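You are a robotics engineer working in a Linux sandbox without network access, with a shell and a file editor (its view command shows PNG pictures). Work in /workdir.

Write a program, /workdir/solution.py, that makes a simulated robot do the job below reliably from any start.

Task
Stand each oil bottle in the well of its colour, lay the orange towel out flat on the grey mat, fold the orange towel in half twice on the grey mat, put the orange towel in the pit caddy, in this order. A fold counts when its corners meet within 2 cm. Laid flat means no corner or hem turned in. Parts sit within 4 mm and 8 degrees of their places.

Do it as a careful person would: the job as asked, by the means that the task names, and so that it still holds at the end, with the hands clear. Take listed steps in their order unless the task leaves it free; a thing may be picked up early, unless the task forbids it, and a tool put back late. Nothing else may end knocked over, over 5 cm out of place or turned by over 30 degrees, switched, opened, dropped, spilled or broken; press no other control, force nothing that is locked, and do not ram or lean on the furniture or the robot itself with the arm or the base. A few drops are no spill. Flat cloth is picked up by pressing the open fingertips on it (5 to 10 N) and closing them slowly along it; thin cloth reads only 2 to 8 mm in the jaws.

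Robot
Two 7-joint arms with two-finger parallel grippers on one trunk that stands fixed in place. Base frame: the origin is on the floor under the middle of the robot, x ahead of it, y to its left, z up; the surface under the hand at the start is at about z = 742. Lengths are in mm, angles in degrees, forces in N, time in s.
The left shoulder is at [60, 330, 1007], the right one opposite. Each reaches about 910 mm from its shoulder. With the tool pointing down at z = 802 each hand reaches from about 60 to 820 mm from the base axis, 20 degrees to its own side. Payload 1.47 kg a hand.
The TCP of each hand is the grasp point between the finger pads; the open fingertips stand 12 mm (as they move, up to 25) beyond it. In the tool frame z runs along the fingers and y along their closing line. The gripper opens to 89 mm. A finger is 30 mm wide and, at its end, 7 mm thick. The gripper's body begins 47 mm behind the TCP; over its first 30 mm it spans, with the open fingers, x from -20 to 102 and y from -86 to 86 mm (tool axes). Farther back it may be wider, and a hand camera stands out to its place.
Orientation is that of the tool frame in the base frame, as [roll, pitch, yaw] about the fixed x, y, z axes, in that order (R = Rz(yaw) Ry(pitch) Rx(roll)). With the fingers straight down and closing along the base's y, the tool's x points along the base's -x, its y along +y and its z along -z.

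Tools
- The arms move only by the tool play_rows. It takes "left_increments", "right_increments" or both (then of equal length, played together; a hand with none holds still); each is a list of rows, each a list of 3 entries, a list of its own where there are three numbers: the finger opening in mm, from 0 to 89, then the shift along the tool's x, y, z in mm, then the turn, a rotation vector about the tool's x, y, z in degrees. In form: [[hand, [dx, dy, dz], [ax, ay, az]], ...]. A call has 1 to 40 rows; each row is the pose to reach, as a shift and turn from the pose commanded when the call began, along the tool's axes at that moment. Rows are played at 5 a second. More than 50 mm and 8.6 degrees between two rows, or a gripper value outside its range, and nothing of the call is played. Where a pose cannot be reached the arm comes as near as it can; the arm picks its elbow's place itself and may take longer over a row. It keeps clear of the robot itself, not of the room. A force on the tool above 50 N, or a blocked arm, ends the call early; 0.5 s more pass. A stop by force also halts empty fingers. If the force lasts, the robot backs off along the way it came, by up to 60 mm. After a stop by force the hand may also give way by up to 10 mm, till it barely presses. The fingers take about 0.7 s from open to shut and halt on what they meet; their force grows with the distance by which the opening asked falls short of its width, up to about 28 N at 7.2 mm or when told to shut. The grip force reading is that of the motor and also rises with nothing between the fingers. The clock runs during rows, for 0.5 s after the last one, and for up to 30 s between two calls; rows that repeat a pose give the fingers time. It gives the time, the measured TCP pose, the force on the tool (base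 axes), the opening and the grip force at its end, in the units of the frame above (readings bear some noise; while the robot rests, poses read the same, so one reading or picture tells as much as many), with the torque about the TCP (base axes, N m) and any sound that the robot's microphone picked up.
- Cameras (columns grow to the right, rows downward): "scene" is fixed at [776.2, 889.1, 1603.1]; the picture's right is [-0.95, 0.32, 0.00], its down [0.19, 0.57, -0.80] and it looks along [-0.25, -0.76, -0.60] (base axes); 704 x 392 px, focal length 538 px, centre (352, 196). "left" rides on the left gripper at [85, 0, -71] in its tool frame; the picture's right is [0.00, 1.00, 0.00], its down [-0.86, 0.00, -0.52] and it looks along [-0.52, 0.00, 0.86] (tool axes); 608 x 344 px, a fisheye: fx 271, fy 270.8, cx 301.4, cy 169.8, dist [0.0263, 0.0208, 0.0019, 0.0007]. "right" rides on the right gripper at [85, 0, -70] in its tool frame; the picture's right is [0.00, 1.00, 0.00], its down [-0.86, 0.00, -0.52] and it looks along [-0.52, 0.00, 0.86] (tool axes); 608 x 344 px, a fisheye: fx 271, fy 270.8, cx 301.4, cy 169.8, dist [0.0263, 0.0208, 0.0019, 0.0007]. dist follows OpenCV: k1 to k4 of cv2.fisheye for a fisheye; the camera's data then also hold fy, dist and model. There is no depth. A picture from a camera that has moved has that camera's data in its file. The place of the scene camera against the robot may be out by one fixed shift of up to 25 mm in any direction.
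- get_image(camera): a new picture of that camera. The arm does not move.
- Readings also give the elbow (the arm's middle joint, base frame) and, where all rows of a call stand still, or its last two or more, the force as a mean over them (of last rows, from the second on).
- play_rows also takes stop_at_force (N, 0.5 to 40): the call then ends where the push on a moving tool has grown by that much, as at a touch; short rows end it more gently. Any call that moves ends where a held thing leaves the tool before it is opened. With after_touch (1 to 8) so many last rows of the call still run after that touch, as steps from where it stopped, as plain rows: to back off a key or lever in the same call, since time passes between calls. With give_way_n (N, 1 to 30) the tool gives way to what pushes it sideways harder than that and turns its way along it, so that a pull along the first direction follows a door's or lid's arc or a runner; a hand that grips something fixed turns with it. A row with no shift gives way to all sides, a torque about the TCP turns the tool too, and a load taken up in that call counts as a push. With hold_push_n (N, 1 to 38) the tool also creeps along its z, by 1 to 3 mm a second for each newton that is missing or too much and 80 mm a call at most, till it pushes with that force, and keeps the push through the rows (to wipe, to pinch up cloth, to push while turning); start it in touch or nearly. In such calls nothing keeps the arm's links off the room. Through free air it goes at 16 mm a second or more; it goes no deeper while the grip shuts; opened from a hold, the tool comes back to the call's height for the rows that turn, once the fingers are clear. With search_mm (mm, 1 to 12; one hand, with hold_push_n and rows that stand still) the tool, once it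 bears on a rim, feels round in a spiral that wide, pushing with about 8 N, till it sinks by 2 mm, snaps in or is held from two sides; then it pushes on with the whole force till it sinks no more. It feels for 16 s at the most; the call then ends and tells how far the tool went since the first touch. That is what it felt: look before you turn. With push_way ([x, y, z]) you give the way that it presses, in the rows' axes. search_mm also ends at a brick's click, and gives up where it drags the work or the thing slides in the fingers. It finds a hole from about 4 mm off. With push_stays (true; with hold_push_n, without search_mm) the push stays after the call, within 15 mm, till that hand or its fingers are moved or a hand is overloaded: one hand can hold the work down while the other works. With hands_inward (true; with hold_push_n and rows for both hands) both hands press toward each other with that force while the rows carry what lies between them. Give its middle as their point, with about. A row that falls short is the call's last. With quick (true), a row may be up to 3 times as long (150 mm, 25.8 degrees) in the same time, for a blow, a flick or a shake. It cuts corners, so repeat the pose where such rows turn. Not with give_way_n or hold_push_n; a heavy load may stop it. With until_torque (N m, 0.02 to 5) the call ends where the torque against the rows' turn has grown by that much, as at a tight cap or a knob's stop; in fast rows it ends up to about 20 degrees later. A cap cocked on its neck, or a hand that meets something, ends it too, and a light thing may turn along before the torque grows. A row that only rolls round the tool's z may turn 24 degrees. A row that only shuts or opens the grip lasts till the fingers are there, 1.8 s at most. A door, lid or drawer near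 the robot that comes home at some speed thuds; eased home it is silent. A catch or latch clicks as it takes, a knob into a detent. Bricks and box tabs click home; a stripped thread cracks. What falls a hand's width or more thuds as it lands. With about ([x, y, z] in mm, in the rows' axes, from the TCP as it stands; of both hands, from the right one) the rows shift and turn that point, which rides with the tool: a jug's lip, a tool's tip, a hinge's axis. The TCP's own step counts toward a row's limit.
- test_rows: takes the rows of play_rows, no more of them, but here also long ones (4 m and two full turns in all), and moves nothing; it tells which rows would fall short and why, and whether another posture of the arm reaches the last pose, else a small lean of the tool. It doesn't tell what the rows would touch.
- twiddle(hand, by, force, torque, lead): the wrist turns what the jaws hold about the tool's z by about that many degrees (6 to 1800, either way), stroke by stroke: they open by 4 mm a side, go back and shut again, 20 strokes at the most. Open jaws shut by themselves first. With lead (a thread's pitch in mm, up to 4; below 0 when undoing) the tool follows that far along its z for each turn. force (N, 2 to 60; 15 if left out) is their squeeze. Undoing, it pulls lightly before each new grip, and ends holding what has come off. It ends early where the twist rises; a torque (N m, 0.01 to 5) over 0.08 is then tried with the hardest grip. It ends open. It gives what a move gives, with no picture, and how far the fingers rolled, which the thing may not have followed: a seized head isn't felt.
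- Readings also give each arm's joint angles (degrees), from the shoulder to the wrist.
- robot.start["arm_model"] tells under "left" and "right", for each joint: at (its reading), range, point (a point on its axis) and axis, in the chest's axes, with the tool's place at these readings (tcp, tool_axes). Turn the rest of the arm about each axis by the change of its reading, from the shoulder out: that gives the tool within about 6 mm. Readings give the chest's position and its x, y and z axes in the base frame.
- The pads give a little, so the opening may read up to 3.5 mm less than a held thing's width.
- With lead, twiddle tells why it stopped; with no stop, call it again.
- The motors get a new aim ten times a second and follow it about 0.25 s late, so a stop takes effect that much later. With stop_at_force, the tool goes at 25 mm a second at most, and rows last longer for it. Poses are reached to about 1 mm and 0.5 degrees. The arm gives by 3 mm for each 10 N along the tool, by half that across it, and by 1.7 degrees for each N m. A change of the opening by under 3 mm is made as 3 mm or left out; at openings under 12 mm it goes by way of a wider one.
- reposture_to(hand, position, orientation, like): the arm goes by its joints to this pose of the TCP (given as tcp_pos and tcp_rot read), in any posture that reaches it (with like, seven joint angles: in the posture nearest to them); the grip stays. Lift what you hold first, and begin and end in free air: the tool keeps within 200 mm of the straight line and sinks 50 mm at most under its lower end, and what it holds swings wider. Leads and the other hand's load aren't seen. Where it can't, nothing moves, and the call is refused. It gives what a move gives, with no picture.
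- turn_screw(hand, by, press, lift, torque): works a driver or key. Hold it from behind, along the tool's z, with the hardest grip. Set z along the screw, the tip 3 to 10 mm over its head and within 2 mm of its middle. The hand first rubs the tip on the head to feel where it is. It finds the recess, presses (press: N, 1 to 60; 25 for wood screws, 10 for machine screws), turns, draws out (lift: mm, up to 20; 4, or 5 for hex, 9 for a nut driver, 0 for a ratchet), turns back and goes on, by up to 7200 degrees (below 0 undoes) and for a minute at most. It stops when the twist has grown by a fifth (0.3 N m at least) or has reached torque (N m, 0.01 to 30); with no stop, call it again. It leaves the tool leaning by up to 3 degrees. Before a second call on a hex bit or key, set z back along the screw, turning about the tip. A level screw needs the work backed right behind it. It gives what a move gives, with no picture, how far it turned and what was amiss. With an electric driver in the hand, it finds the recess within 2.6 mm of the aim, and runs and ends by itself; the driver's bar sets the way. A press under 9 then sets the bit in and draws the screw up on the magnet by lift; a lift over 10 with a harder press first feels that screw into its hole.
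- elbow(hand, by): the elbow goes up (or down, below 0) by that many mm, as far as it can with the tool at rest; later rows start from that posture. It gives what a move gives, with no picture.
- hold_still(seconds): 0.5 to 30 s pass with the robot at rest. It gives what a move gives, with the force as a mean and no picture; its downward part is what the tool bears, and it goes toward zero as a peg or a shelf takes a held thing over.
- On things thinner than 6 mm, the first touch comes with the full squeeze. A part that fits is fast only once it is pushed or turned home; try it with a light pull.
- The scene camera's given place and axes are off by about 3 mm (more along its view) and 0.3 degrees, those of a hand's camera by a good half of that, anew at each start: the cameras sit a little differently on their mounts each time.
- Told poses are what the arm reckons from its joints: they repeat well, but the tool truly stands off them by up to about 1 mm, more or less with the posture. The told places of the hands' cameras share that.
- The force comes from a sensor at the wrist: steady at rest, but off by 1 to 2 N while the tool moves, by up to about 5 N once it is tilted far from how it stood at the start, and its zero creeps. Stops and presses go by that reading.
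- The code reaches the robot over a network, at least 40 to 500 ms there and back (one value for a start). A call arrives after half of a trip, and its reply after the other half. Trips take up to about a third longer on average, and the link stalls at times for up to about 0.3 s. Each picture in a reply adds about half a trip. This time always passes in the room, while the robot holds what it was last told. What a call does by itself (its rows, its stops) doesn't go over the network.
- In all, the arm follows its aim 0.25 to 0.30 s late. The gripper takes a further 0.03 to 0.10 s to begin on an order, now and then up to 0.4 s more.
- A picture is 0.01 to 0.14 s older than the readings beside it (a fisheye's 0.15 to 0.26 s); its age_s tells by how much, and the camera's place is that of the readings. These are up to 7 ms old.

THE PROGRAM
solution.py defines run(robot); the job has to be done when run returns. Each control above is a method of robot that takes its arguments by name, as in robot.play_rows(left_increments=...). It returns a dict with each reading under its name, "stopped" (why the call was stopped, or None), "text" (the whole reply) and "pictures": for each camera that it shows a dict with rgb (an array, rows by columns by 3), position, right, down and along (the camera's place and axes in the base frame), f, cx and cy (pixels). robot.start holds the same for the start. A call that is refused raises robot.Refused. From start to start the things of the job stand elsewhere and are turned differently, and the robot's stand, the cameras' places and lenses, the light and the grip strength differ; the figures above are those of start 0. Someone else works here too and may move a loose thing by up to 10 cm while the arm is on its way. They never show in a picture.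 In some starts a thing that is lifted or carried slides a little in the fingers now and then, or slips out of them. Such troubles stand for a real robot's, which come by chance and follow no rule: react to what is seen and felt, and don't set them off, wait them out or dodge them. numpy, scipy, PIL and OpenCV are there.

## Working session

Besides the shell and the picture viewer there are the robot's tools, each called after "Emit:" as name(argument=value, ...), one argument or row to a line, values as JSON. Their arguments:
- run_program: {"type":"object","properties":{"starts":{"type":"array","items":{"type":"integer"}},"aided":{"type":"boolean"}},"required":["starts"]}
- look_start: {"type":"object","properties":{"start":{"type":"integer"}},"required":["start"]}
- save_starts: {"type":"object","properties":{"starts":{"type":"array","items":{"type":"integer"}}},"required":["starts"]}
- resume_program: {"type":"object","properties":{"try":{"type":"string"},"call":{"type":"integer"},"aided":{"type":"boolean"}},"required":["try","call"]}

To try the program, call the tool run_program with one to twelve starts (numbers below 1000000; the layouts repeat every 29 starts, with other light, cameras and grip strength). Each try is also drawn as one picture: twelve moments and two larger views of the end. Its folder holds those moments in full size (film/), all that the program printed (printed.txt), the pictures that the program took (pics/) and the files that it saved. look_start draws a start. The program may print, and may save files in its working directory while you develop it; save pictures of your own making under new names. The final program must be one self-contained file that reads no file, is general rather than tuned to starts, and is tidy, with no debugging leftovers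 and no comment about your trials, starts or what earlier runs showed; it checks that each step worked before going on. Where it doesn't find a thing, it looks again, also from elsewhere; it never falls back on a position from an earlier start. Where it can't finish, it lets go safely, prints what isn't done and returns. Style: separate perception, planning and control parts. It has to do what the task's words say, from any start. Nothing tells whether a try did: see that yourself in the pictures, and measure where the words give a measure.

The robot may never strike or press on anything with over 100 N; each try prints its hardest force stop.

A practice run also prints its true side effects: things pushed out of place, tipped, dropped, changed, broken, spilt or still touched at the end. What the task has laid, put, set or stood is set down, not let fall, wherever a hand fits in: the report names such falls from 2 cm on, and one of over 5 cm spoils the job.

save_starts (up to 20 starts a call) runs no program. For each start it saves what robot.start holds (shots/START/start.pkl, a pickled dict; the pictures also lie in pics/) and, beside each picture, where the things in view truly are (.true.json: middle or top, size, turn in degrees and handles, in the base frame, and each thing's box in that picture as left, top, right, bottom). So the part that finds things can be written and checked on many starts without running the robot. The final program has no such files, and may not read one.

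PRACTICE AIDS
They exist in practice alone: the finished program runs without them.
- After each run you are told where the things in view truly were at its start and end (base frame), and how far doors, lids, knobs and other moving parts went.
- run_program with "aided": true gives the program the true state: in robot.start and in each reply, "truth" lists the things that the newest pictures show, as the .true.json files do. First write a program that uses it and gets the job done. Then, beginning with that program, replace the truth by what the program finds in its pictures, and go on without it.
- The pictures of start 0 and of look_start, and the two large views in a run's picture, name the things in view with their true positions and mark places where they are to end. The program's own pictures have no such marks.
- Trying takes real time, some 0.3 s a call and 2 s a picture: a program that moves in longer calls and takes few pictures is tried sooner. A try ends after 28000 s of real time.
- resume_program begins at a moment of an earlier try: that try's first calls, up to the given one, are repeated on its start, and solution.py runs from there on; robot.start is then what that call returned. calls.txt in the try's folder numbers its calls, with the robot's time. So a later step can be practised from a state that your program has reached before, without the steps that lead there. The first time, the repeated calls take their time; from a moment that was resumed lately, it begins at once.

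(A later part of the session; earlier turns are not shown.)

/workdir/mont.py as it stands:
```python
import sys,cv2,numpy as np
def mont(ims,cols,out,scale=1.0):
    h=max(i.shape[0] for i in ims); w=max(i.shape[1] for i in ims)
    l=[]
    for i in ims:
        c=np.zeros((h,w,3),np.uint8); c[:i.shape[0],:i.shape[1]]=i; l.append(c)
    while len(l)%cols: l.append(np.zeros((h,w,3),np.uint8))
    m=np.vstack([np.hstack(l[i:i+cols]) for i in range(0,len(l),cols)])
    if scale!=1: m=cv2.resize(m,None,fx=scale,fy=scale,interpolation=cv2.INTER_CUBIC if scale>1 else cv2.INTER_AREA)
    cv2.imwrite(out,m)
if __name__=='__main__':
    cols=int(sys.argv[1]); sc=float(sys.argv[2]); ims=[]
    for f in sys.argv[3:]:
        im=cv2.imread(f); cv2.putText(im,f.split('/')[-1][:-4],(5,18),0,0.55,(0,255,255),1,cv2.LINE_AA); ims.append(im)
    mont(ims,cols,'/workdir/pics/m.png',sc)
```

```bash
cd /workdir; cat src/d_ctl.py src/e_towel.py dev/hook.py dev/e34.py dev/seq.py
```

```text
# ======================================================================================
# Control
# ======================================================================================

class Arms:
    """Plays poses on the robot and keeps its latest readings."""

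    def __init__(self, robot):
        self.robot = robot
        self.reading = robot.start
        self.grip = {hand: 0.0 if robot.start[hand + "_grasp_force"] > 10 else self.width(hand)
                     for hand in HANDS}

    def turn(self, hand):
        return Rotation.from_euler("xyz", self.reading[hand + "_tcp_rot"], degrees=True)

    def pose(self, hand):
        return pose_from(self.reading[hand + "_tcp_pos"], self.turn(hand), self.grip[hand])

    def width(self, hand):
        return float(self.reading[hand + "_gripper_width"])

    def force(self, hand):
        return np.array(self.reading[hand + "_force"], float)

    def play(self, rows, **options):
        """One call: `rows` holds, for each row, the poses by hand. True if it ran to its end."""
        for hand in rows[0]:
            back, start = self.turn(hand).inv(), self.pose(hand).pos
            options[hand + "_increments"] = [
                [float(np.clip(row[hand].grip, 0.0, OPEN)),
                 back.apply(row[hand].pos - start).tolist(),
                 (back * rotation(row[hand])).as_rotvec(degrees=True).tolist()] for row in rows]
        self.reading = self.robot.play_rows(**options)
        self.grip.update({hand: pose.grip for hand, pose in rows[-1].items()})
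        return not self.reading["stopped"]

    def move(self, goals, step=45.0, least=1, rest=0, **options):
        """Takes hands through poses, in step with each other. True if nothing stopped them.

        `goals` gives a pose or a list of poses by hand, `step` the longest row, `least` the
        fewest rows from one pose to the next, and `rest` the rows of standing still at the end.
        """
        goals = {hand: [goal] if isinstance(goal, Pose) else list(goal)
                 for hand, goal in goals.items()}
        legs = [{hand: poses[min(i, len(poses) - 1)] for hand, poses in goals.items()}
                for i in range(max(map(len, goals.values())))]
        for _ in range(8):
            start, rows, leg_of_row = {hand: self.pose(hand) for hand in goals}, [], []
            for number, leg in enumerate(legs):
                count = max(least, *(rows_needed(h, start[h], leg[h], step) for h in leg))
                rows += [{h: blend(h, start[h], leg[h], k / count) for h in leg}
                         for k in range(1, count + 1)]
                leg_of_row += [number] * count
                start = leg
            if len(rows) <= 40:
                return self.play((rows + rows[-1:] * rest)[:40], **options)
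            if not self.play(rows[:40], **options):
                break
            legs = legs[leg_of_row[40]:]
        return False

    def travel(self, goals, rest=0):
        """Takes hands to poses through free air, each keeping out of the other's way."""
        legs = plan_travel({hand: self.pose(hand) for hand in HANDS}, goals)
        return all([self.move(leg, rest=rest if leg is legs[-1] else 0) for leg in legs])

    def shift(self, hands, xy=(0.0, 0.0), z=0.0, **options):
        return self.move({hand: shifted(self.pose(hand), xy, z) for hand in hands}, **options)

    def set_grip(self, hands, grip, least=1, **options):
        return self.move({hand: self.pose(hand)._replace(grip=grip) for hand in hands},
                         least=least, **options)

    def wait(self, seconds):
        self.reading = self.robot.hold_still(seconds=seconds)

    def unwind(self, hand, pose):
        """Goes to a pose by the joints, ending with the elbow up and the wrist unwound."""
        side = -1.0 if hand == "left" else 1.0
        like = [side * bearing(hand, pose.pos), 10, 0, 100, 0, 80, -side * roll(hand, pose)]
        try:
            self.reading = self.robot.reposture_to(
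                hand=hand, position=pose.pos.tolist(), like=like,
                orientation=rotation(pose).as_euler("xyz", degrees=True).tolist())
        except self.robot.Refused:
            self.move({hand: pose})

    def picture(self, hand):
        picture = dict(self.robot.get_image(camera=hand)["pictures"][hand])
        for key in ("position", "right", "down", "along"):
            picture[key] = np.array(picture[key], float)
        picture["rgb"] = np.ascontiguousarray(picture["rgb"], np.uint8)
        picture["covered"] = gripper_mask(picture, self.pose(hand)._replace(grip=self.width(hand)))
        return picture

    def look(self, hand, pose):
        """Goes to a pose, lets the picture catch up, and takes it."""
        self.travel({hand: pose}, rest=2)
        return self.picture(hand)


class Slipped(Exception):
    """The towel has left a hand."""


class Towel:
    """Spreads the towel on the mat, folds it twice and puts it in the caddy."""

    def __init__(self, arms, caddy):
        self.arms, self.caddy = arms, caddy
        self.mat = None
        self.cloth = None

    def find_mat(self):
        self.arms.move({"left": rest_pose("left")})
        for xy in ((560.0, -230.0), (560.0, -80.0), (480.0, -380.0)):
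            self.mat = find_mat(self.arms.look("right", view_pose("right", xy, 470.0, 0.0)), xy)
            if self.mat:
                return
        raise GiveUp("the mat was not found")

    def view(self, xy, height, turn=0.0):
        hand, other = HANDS if self.mat.side(xy) > 170.0 else HANDS[::-1]
        yaw = heading(self.mat.out) + (turn if hand == "right" else -turn)
        pose = view_pose(hand, xy + (0.0 if turn else 0.09 * height) * way(yaw), height, yaw)
        self.arms.travel({hand: pose, other: rest_pose(other)}, rest=2)
        return find_towel(self.arms.picture(hand), xy)

    def look(self, xy, height=480.0):
        """Finds the whole towel: near xy if it is there, else on the mat or beside it."""
        places = [xy] + [self.mat.place(*p) for p in ((200.0, 0.0), (100.0, 400.0), (150.0, 250.0))]
        for xy in places:
            cloth = self.view(xy, height)
            for more, turn in ((40.0, 0.0), (60.0, 90.0)):
                if cloth and not cloth.whole:
                    cloth = self.view(cloth.middle, height + more, turn)
            if cloth and cloth.whole:
                self.cloth = cloth
                return cloth
            height = 480.0
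        raise GiveUp("the towel was not found")

    def held(self, hand):
        return self.arms.grip[hand] == 0.0 and self.arms.width(hand) > 1.5

    def pinch(self, pinches, force=7.0):
        """Presses the open fingertips on the cloth and shuts them. True if all hands hold it."""
        arms = self.arms
        poses = {hand: pinch.pose for hand, pinch in pinches.items()}
        arms.travel({**{hand: rest_pose(hand) for hand in HANDS}, **approach(pinches)})
        arms.move({hand: shifted(pose, z=60.0) for hand, pose in poses.items()})
        for hand, pose in poses.items():
            arms.move({hand: shifted(pose, z=-12.0)}, step=5.0, stop_at_force=2.5)
        arms.move({hand: arms.pose(hand) for hand in poses}, least=3, hold_push_n=force)
        shut = {hand: shifted(arms.pose(hand), pinch.slide)._replace(grip=0.0)
                for hand, pinch in pinches.items()}
        for _ in range(4):
            if arms.move(shut, least=6, hold_push_n=force):
                break
            arms.grip.update({hand: arms.width(hand) for hand in shut})
        if all(self.held(hand) and arms.width(hand) < 30.0 for hand in pinches):
            return True
        self.let_go(list(pinches))
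        return False

    def carry(self, legs, step=20.0):
        """Moves the towel leg by leg, and makes sure after each that it is still held."""
        for leg in legs:
            for _ in range(3):
                arrived = self.arms.move(leg, step=step)
                if not all(self.held(hand) for hand in leg):
                    raise Slipped
                if arrived:
                    break

    def let_go(self, hands, opening=56.0):
        self.arms.set_grip(hands, opening, least=3)
        self.arms.move({hand: drawn_in(hand, shifted(self.arms.pose(hand), z=150.0)) for hand in hands}, step=25.0)

    def poses(self):
        return {hand: self.arms.pose(hand) for hand in HANDS}

    def hang(self, side):
        """Lifts the towel to the mat's front and draws it taut; returns the pair of hands."""
        self.carry(plan_lift(self.mat, self.poses(), side), step=30.0)
        pair, front = pair_of(self.poses()), middle_of(self.poses())
        self.arms.move(pair._replace(span=440.0).at(front, CARRY), step=3.0, stop_at_force=2.0)
        if not all(map(self.held, HANDS)):
            raise Slipped
        return pair._replace(span=max(pair_of(self.poses()).span - 6.0, pair.span), out=heading(self.mat.out))

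    def trail(self, pair):
        """Lays the hanging towel away from the robot, so that its free end comes to lie near."""
        legs = plan_trail(self.caddy, self.mat, pair)
        self.carry(legs)
        hold = Hold(pair.span, [pose.pos[:2] for pose in self.poses().values()])
        self.let_go(HANDS)
        return hold, (middle_of(legs[0]) + 2 * middle_of(legs[-1])) / 3

    def draw(self):
        """Lays down whatever one hand still holds, drawn out long."""
        holding = sorted(filter(self.held, HANDS), key=self.arms.width)[:1]
        free = [hand for hand in HANDS if hand not in holding]
        self.arms.set_grip(free, 56.0, least=3)
        self.arms.move({hand: drawn_in(hand, shifted(self.arms.pose(hand), z=60.0)) for hand in free})
        self.arms.travel({hand: rest_pose(hand) for hand in free})
        for hand in holding:
            with suppress(Slipped):
                self.carry(plan_draw(self.mat, hand, self.arms.pose(hand)), step=25.0)
            self.let_go([hand])
        return None, self.mat.place(110.0, 20.0)

    def lay(self, pair, side):
        """Lays the towel that hangs by a short hem toward the robot."""
        stops = ((380.0, 1135.0), (290.0, 1040.0), (100.0, 855.0), (20.0, 784.0), (0.0, 772.0))
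        legs = [pair.at(self.mat.place(45.0 + depth, side), z) for depth, z in stops]
        self.carry(legs[:1], step=30.0)
        self.arms.wait(1.0)
        self.carry(legs[1:])
        self.let_go(HANDS, 44.0)
        far = [self.mat.place(420.0, side + s * TOWEL_WIDTH / 2) for s in (-1, 1)]
        return Hold(pair.span, far), self.mat.place(230.0, side)

    def is_flat(self):
        box = self.cloth.box(self.mat.out)
        corners = [box.middle + a * box.depth / 2 * box.out + b * box.width / 2 * left_of(box.out)
                   for a in (-1, 1) for b in (-1, 1)]
        gaps = [np.linalg.norm(self.cloth.outline - corner, axis=1).min() for corner in corners]
        dbg('flat?', round(box.depth), round(box.width), round(self.cloth.spread, 3), r1(gaps))
        return box.depth > 360 and box.width > 245 and self.cloth.spread > 0.96 and max(gaps) < 16

    def spread(self):
        last, xy, inset = None, self.mat.place(100.0, 400.0), 18.0
        for turn in range(ROUNDS):
            cloth = self.look(xy)
            print(f'[{DBG.n}] {cloth.spread:.2f}', end=' ')
            if self.is_flat():
                print('FLAT'); return
            side = flat_side(self.caddy, self.mat)
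            hem = plan_hem(self.caddy, self.mat, cloth)
            pinches = (hem or plan_tips(self.caddy, self.mat, cloth, last, inset)
                       or plan_tip(self.caddy, self.mat, cloth, inset))
            oc = np.array(true('orange towel')['own_corners'])[:, :2]
            for h, p in pinches.items():
                d = np.linalg.norm(oc - p.pose.pos[:2], axis=1); print(d.argmin() if d.min() < 50 else 'x', end='')
            dbg('PINCH', {h: (r1(p.pose.pos), round(p.pose.yaw), r1(p.pose.lean)) for h, p in pinches.items()})
            if not self.pinch(pinches):
                print(' missed;', end=' ')
                xy, inset = cloth.middle, min(inset + 8.0, 42.0)
                continue
            inset = 18.0; print('(%.0f,%.0f)' % tuple(self.arms.width(h) for h in HANDS), end='')
            try:
                pair = self.hang(min(side, 0.0)) if len(pinches) == 2 else None
                print('H' if hem else '', pair and round(pair.span), end='; ')
                if pair is None or pair.span < 160.0:
                    last, xy = self.draw()
                elif hem and pair.span < 240.0:
                    last, xy = self.lay(pair, side)
                else:
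                    last, xy = self.trail(pair)
            except Slipped:
                print('SLIP', end='; ')
                last, xy = self.draw()
        print(f'{self.look(xy).spread:.2f}', self.is_flat())




# ---- development hook (not part of the final program)
import pickle as _pk
class DBG: n=0; truth={}; log=open('log.txt','w')
def dbg(*a): print(*a,file=DBG.log,flush=True)
def true(name,top=False): return DBG.truth.get((name,top))
def r1(v): return np.round(np.asarray(v,float),1).tolist()
class _Robot:
    def __init__(s,r):
        s._r=r; s.start=r.start; s.Refused=r.Refused
        DBG.truth.update({(t['name'],'top' in t):t for t in r.start.get('truth') or []})
    def get_image(s,**k):
        x=s._r.get_image(**k); s.t=x.get('truth') or []
        DBG.truth.update({(t['name'],'top' in t):t for t in s.t}); return x
    def __getattr__(s,n):
        f=getattr(s._r,n)
        def g(**k):
            x=f(**k); hs=[h for h in HANDS if h+'_increments' in k or k.get('hand')==h]
            o={a:b for a,b in k.items() if 'increments' not in a and a not in('position','orientation','like','hand')}
            dbg(f"   . {x['time']} {n[:4]}",*[f"{h[0]}{len(k.get(h+'_increments',[]))} {r1(x[h+'_tcp_pos'])} F{x[h+'_force']} w{x[h+'_gripper_width']}/{x[h+'_grasp_force']} q{np.round(x[h+'_joint angles']).astype(int).tolist()} e{np.int32(x[h+'_elbow']).tolist()}" for h in hs],o or '',(x['stopped'] or '').replace('the commanded pose','')[:150],('|'+x['text'][-400:] if 'search_mm' in k else ''),*[l for l in x['text'].splitlines() if 'sound' in l or 'thud' in l or 'short' in l])
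            return x
        return g
_pic=Arms.picture
def _picture(self,hand):
    p=_pic(self,hand); DBG.n+=1
    _pk.dump({'pic':p,'truth':self.robot.t,'tool':tuple(self.pose(hand)),'hand':hand,'width':self.width(hand)},open(f'v_{DBG.n:02d}_{hand}.pkl','wb'))
    t=[t for t in self.robot.t if t['name']=='orange towel']
    dbg(f'pic {DBG.n} {hand}',*([np.int32(t[0]['own_corners']).tolist(),t[0]['lies_open']] if t else []))
    return p
Arms.picture=_picture
_play=Arms.play
def _p(self,rows,**o):
    ok=_play(self,rows,**o)
    for h,q in rows[-1].items():
        e=self.pose(h).pos-q.pos; a=np.degrees((self.turn(h).inv()*rotation(q)).magnitude())
        if ok and not o and (norm(e)>8 or a>3): dbg('   !! off',h,r1(e),round(a,1),'stretch',round(stretch(h,q)),'roll',round(roll(h,q)))
    return ok
Arms.play=_p
_run=run
def run(robot): _run(_Robot(robot))
ROUNDS=9
def run(robot):
    A=Arms(robot)
    A.unwind('right',rest_pose('right')); A.unwind('left',rest_pose('left'))
    B=Bottles(A); B.survey()
    T=Towel(A,B.caddy); T.find_mat(); T.spread()
import sys,glob,re,os; sys.path.insert(0,'/workdir/dev')
from show import *
# seq.py RUN starts... : states at which decisions were taken
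rows=[]
for s in sys.argv[2:]:
    r=f'/workdir/runs/{sys.argv[1]}_start{s}'; log=open(r+'/log.txt').read(); ims=[]
    ns=[int(n) for n in re.findall(r'\[(\d+)\] \d',open(r+'/printed.txt').read())]; last=sorted(glob.glob(r+'/v_*'))[-1]; ln=int(last.split('/v_')[1].split('_')[0])
    if ln not in ns: ns.append(ln)
    for n in ns:
        m=re.search(rf'^pic {n} .*?(?=^pic |\Z)',log,re.S|re.M).group(0); pin=re.search(r'PINCH (.*)',m)
        ims.append(show(glob.glob(r+f'/v_{n:02d}_*')[0],step=1.6,pinch=eval(pin.group(1)) if pin else None))
    rows.append(ims)
n=min(max(map(len,rows)),7); out=[]
for ims in rows: out+=ims+[np.zeros_like(ims[0])]*(-len(ims)%n)
mont(out,n,'/workdir/pics/m.png',1)
```

```bash
cd /workdir; for s in 6 7 8 10 12 13 14 17 19 22; do echo "== $s"; head -c 900 runs/033_start$s/printed.txt; echo; grep "flat?" runs/033_start$s/log.txt | tail -3; done; python3 dev/seq.py 033 6 7 8; cat dev/show.py
```

```text
== 6
[4] 0.25 x3(8,8) 243; [5] 0.43 20(7,5) 434; [6] 0.46 10(4,4) 216; [7] 0.84 23(7,7)H 194; [8] 1.00 23(5,4) 201; [9] 0.81 10(8,5) 226; [10] 0.79 23(7,4)H 193; [11] 1.00 FLAT

flat? 318 260 0.81 [4.1, 42.0, 4.4, 17.0]
flat? 302 268 0.791 [11.8, 6.2, 7.4, 26.4]
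flat? 380 261 1.002 [7.8, 14.9, 2.7, 7.7]
== 7
[4] 0.27 3 missed; [5] 0.29 3(89,4) None; [7] 0.50 x3(8,4) 404; [8] 0.46 23(6,5) 210; [9] 0.54 13(4,8) 308; [10] 0.39 13(4,5) 420; [11] 0.49 03(7,5) 324; [12] 0.71 02(5,5) 415; [13] 0.48 03(5,4) 323; 0.37 False

flat? 217 358 0.708 [22.7, 28.7, 5.7, 20.2]
flat? 229 329 0.48 [38.1, 65.7, 1.1, 12.6]
flat? 207 327 0.374 [2.6, 134.0, 0.1, 0.4]
== 8
[4] 0.26 23(8,9) 221; [5] 0.30 x3(8,8) 279; [6] 0.66 03(5,8) 307; [7] 0.79 02(8,5) 415; [8] 0.48 32(9,7) 180; [9] 0.41 02(8,8) 386; [10] 0.43 12(4,9) 311; [11] 0.91 01(5,4) 229; [12] 0.92 32(4,6)H 196; 0.98 True

flat? 272 370 0.907 [20.2, 16.9, 11.7, 31.0]
flat? 354 259 0.919 [4.8, 6.8, 3.8, 7.9]
flat? 376 259 0.982 [11.8, 11.0, 4.4, 3.4]
== 10
[4] 0.26 23(10,8) 193; [5] 0.37 13(7,5) 374; [6] 0.49 23(6,9) 198; [7] 0.38 21(6,5) 231; [8] 0.50 20(5,5) 399; [10] 0.40 10(8,4) 166; [11] 0.45 20(5,3) 400; [12] 0.38 3x(4,8) 287; [13] 0.72 20(8,8) 387; 0.41 False

flat? 222 322 0.381 [97.5, 66.9, 1.4, 1.1]
flat? 251 332 0.718 [39.3, 6.1, 38.0, 1.6]
flat? 190 350 0.405 [63.4, 72.0, 18.6, 0.8]
== 12
[4] 0.27 x3(8,4) 238; [5] 0.65 10(6,7)H 201; [6] 1.01 FLAT

flat? 168 233 0.269 [77.7, 19.6, 19.4, 8.7]
flat? 273 284 0.651 [28.1, 5.5, 4.1, 55.2]
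flat? 382 261 1.006 [8.0, 13.1, 2.5, 5.5]
== 13
[4] 0.26 23(12,4) 209; [5] 0.36 03(6,4) 192; [6] 0.27 x3(8,5) 197; [7] 0.43 0x(4,7) 387; [8] 0.36 12(8,6) 290; [9] 0.73 3(87,6) None; [10] 0.47 13(4,3) 434; [11] 0.41 01(6,3) 190; [12] 0.65 30(4,6) 333; 0.87 False

flat? 211 325 0.407 [63.5, 36.8, 3.5, 1.0]
flat? 328 237 0.652 [78.6, 4.5, 22.4, 22.4]
flat? 259 356 0.872 [59.0, 11.4, 19.7, 1.5]
== 14
[4] 0.25 23(4,4) 191; [5] 0.32 03(11,4) 248; [6] 0.25 13(6,3) 288; [8] 0.70 03(5,8) 333; [9] 0.77 03(12,4) 304; [10] 0.74 23(5,4) 219; [11] 0.84 10(7,7)H 195; [12] 1.01 10(8,6) 205; [13] 0.81 23(6,9) 227; 0.79 False

flat? 381 261 1.006 [9.3, 16.3, 3.2, 3.9]
flat? 318 261 0.809 [45.7, 4.7, 17.2, 5.4]
flat? 307 276 0.792 [5.3, 20.1, 36.3, 10.5]
== 17
[4] 0.27 x3(10,8) 226; [5] 0.30 13(7,9) 409; [6] 0.57 23(8,6) 221; [7] 0.68 10(6,8) 228; [8] 0.75 23 missed; [9] 0.72 20(4,11) 367; [10] 0.44 10(7,4) 223; [11] 0.55 2x(5,7) 369; [12] 0.46 1x(8,8) 225; 0.61 False

flat? 284 265 0.551 [98.0, 44.9, 5.0, 8.9]
flat? 311 275 0.464 [6.7, 24.8, 186.7, 36.7]
flat? 272 261 0.609 [7.4, 10.0, 69.5, 7.6]
== 19
[4] 0.28 x3(8,4) 288; [5] 0.59 03(5,9) 321; [6] 0.75 3(89,7) None; [7] 0.47 13(4,6) 434; [8] 0.44 01(5,9) 200; [9] 0.51 31(4,8) 417; [10] 0.47 23(4,4) 221; [11] 0.85 10(5,8) 221; [12] 0.65 23(6,7)H 201; 0.98 False

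flat? 344 260 0.845 [42.8, 3.5, 13.3, 3.7]
flat? 292 255 0.65 [13.7, 3.5, 57.3, 20.3]
flat? 377 257 0.976 [7.0, 19.6, 3.6, 5.7]
== 22
[4] 0.23 23 missed; [5] 0.28 13(6,8) 217; [6] 0.46 1x(5,8) 208; [7] 0.46 0x(8,8)H 205; [8] 0.78 1x(4,8) 357; [9] 0.50 2x(5,6) 257; [10] 0.41 21(4,6) 306; [12] 0.77 30(4,5) 328; [13] 0.93 31(4,5) 435; 0.55 False

flat? 261 359 0.768 [15.8, 58.5, 79.4, 1.0]
flat? 262 375 0.926 [26.5, 9.4, 51.0, 4.4]
flat? 228 387 0.546 [101.1, 87.1, 0.8, 5.6]
import sys,glob,pickle,os; sys.path.insert(0,'/workdir'); os.chdir('/tmp')
from solution import *
from mont import mont
def show(f,half=(230,230),step=1.3,label=None,pinch=None):
    d=pickle.load(open(f,'rb')); p=d['pic']; t=[t for t in d['truth'] if t['name']=='orange towel']
    c=find_towel(p,p['position'][:2]); mid=c.middle if c else p['position'][:2]
    plan=Plan(p,mid,half,746,step)
    im=np.clip(plan.rgb[...,::-1]*255*0.85/np.percentile(plan.value,97)*(0.5+0.5*plan.seen[...,None]),0,255).astype(np.uint8)[::-1,::-1].copy()
    def px(q): k=(np.asarray(q)[:2]-plan.origin)/plan.step; return (int(im.shape[1]-1-k[1]),int(im.shape[0]-1-k[0]))
    txt=label or f.split('runs/')[1].replace('start','').replace('/v_',' ')[:-9]
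    if c:
        for q in c.outline[::2]: cv2.circle(im,px(q),0,(0,255,0),-1)
        for k in c.tips(): cv2.putText(im,f'{k.angle:.0f}',px(k.xy-18*k.inward+[-5,10]),0,0.4,(0,255,0),1,cv2.LINE_AA)
        b=c.box([1,0]); txt+=f' {c.spread:.2f} {b.depth:.0f}x{b.width:.0f}'+('' if c.whole else ' CUT')
    if t:
        txt+=f" o{t[0]['lies_open']}"
        for i,q in enumerate(t[0]['own_corners']):
            q=np.array(q); z=q[2]; q=p['position']+(q-p['position'])*(746-p['position'][2])/(q[2]-p['position'][2])
            cv2.circle(im,px(q),2,(255,0,0),-1); cv2.putText(im,f'{i}'+(f':{z-742:.0f}' if z>748 else ''),px(q),0,0.45,(255,255,0),1,cv2.LINE_AA)
    for h,(q,yaw,lean) in (pinch or {}).items():
        q=np.array(q[:2]); cv2.line(im,px(q-25*way(yaw+90)),px(q+25*way(yaw+90)),(0,0,0) if h=='left' else (255,0,0),2)
    cv2.putText(im,txt,(3,14),0,0.45,(0,255,255),1,cv2.LINE_AA); return im
if __name__=='__main__':
    mont([show('/workdir/'+f) for f in sys.argv[2:]],int(sys.argv[1]),'/workdir/pics/m.png',1)
```

View /workdir/pics/m.png

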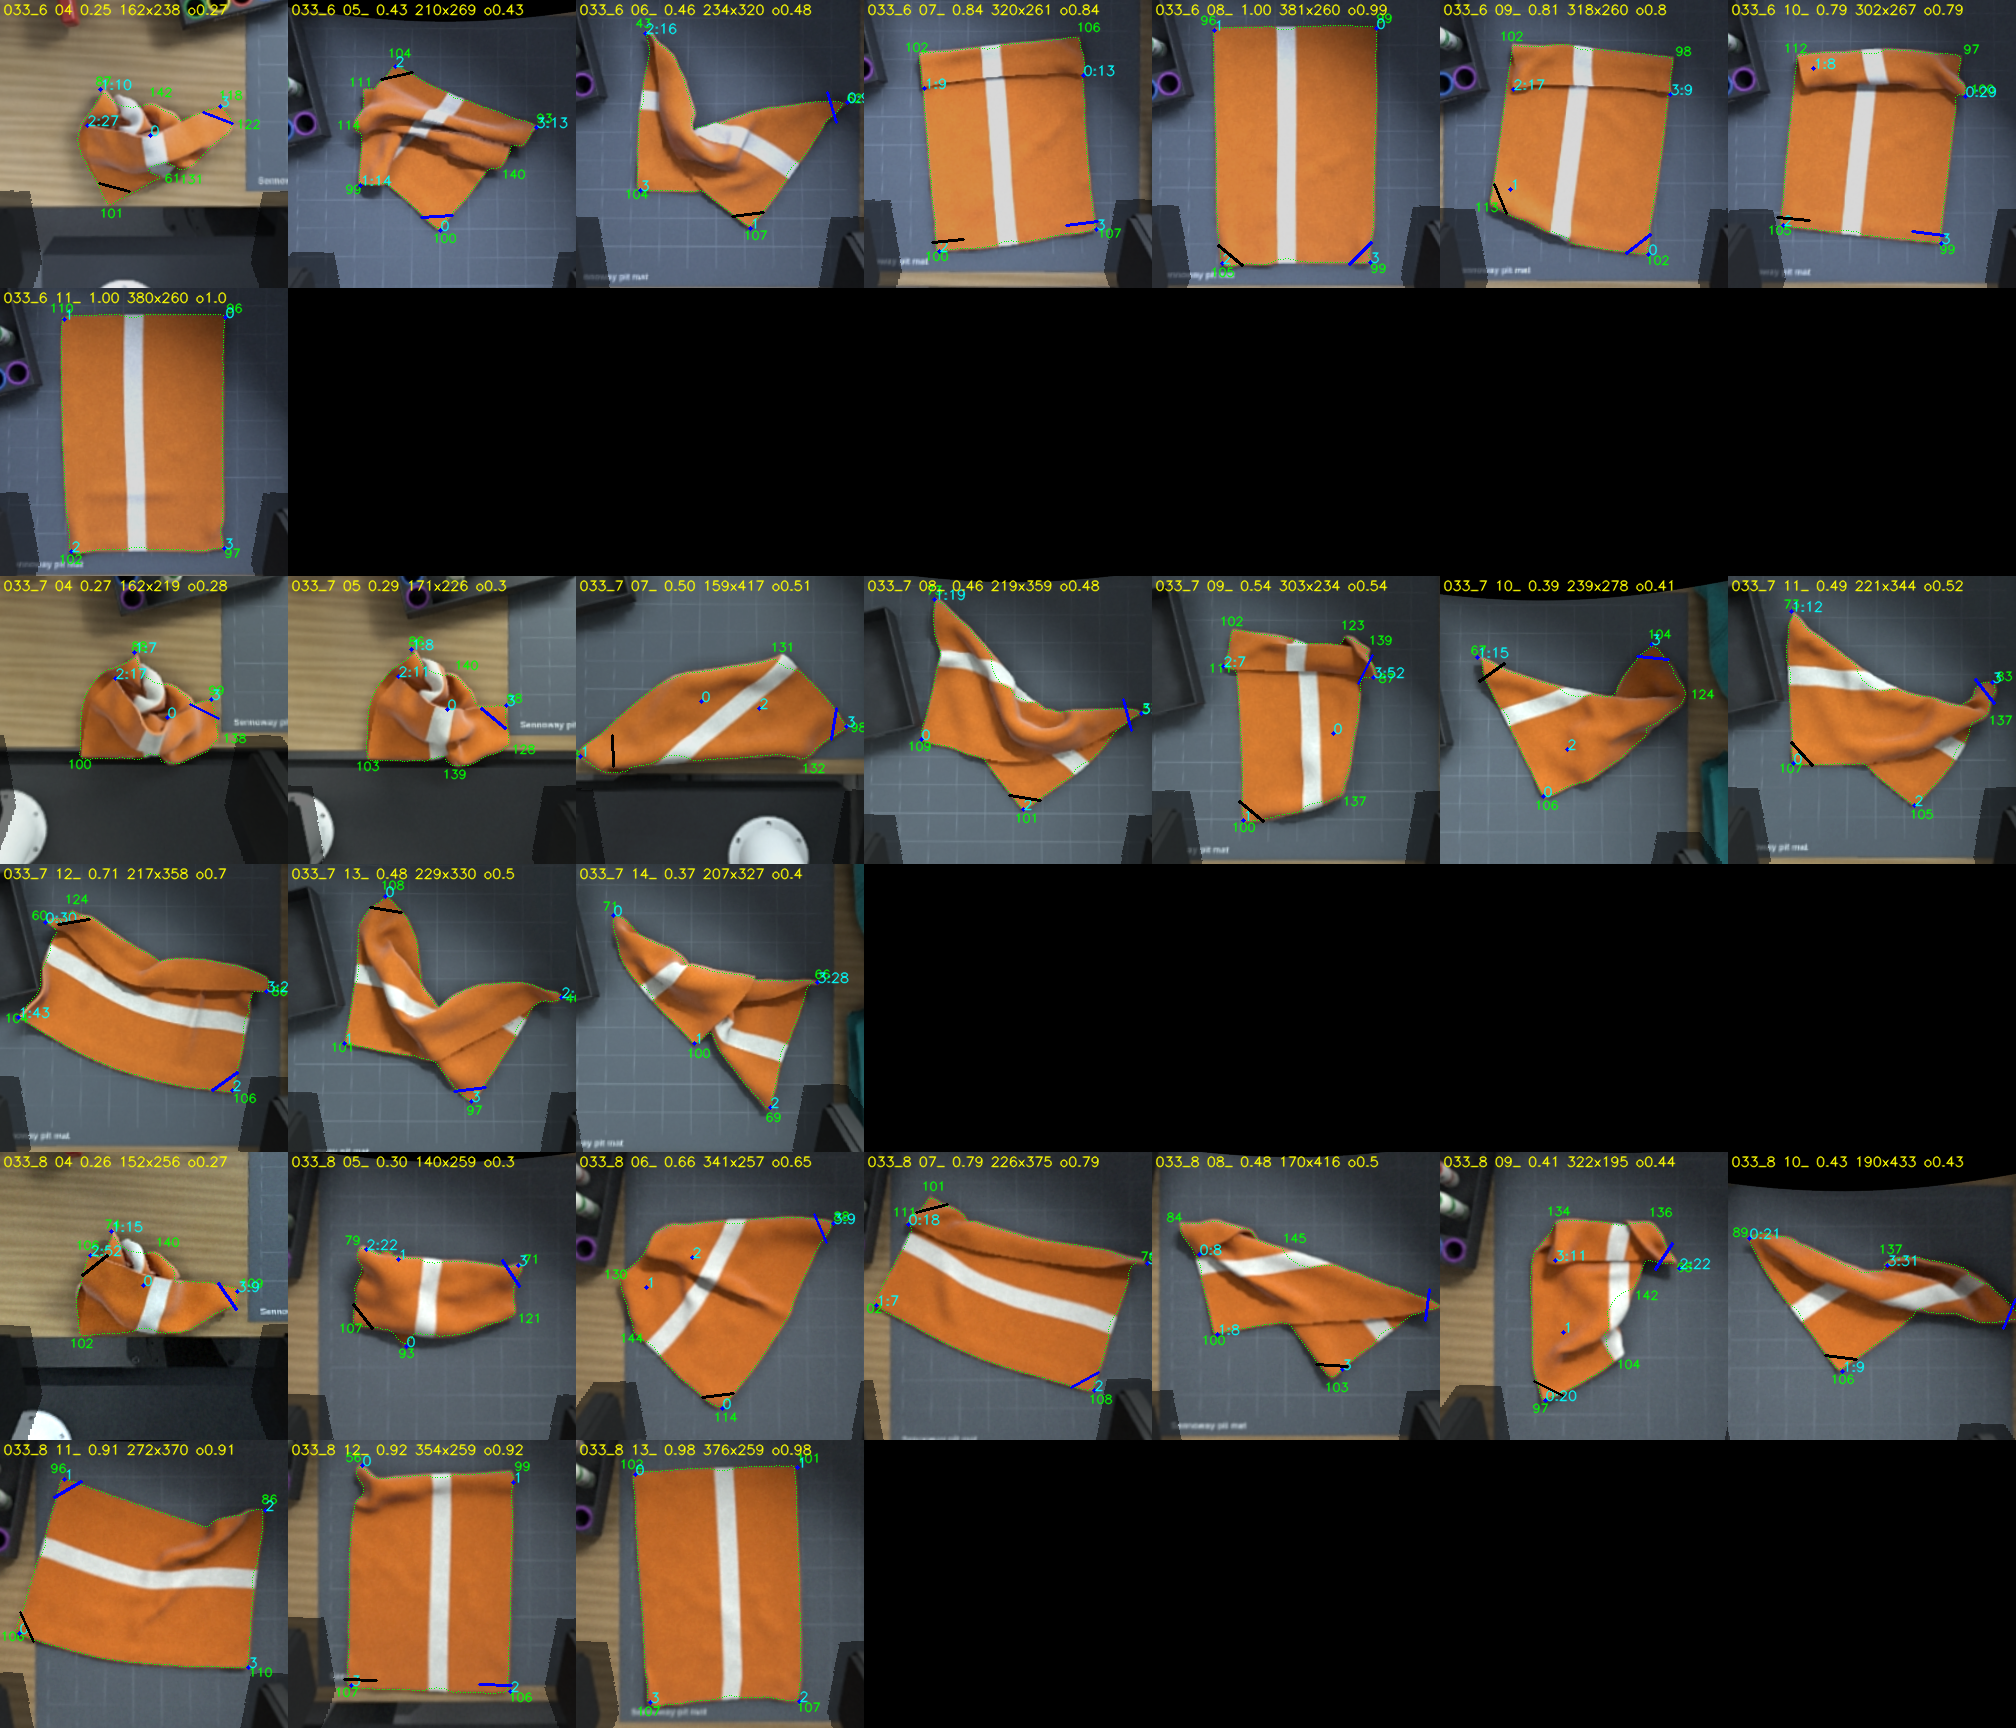

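```bash
cd /workdir; python3 dev/seq.py 033 10 13 14
```

```text
(no output)
```

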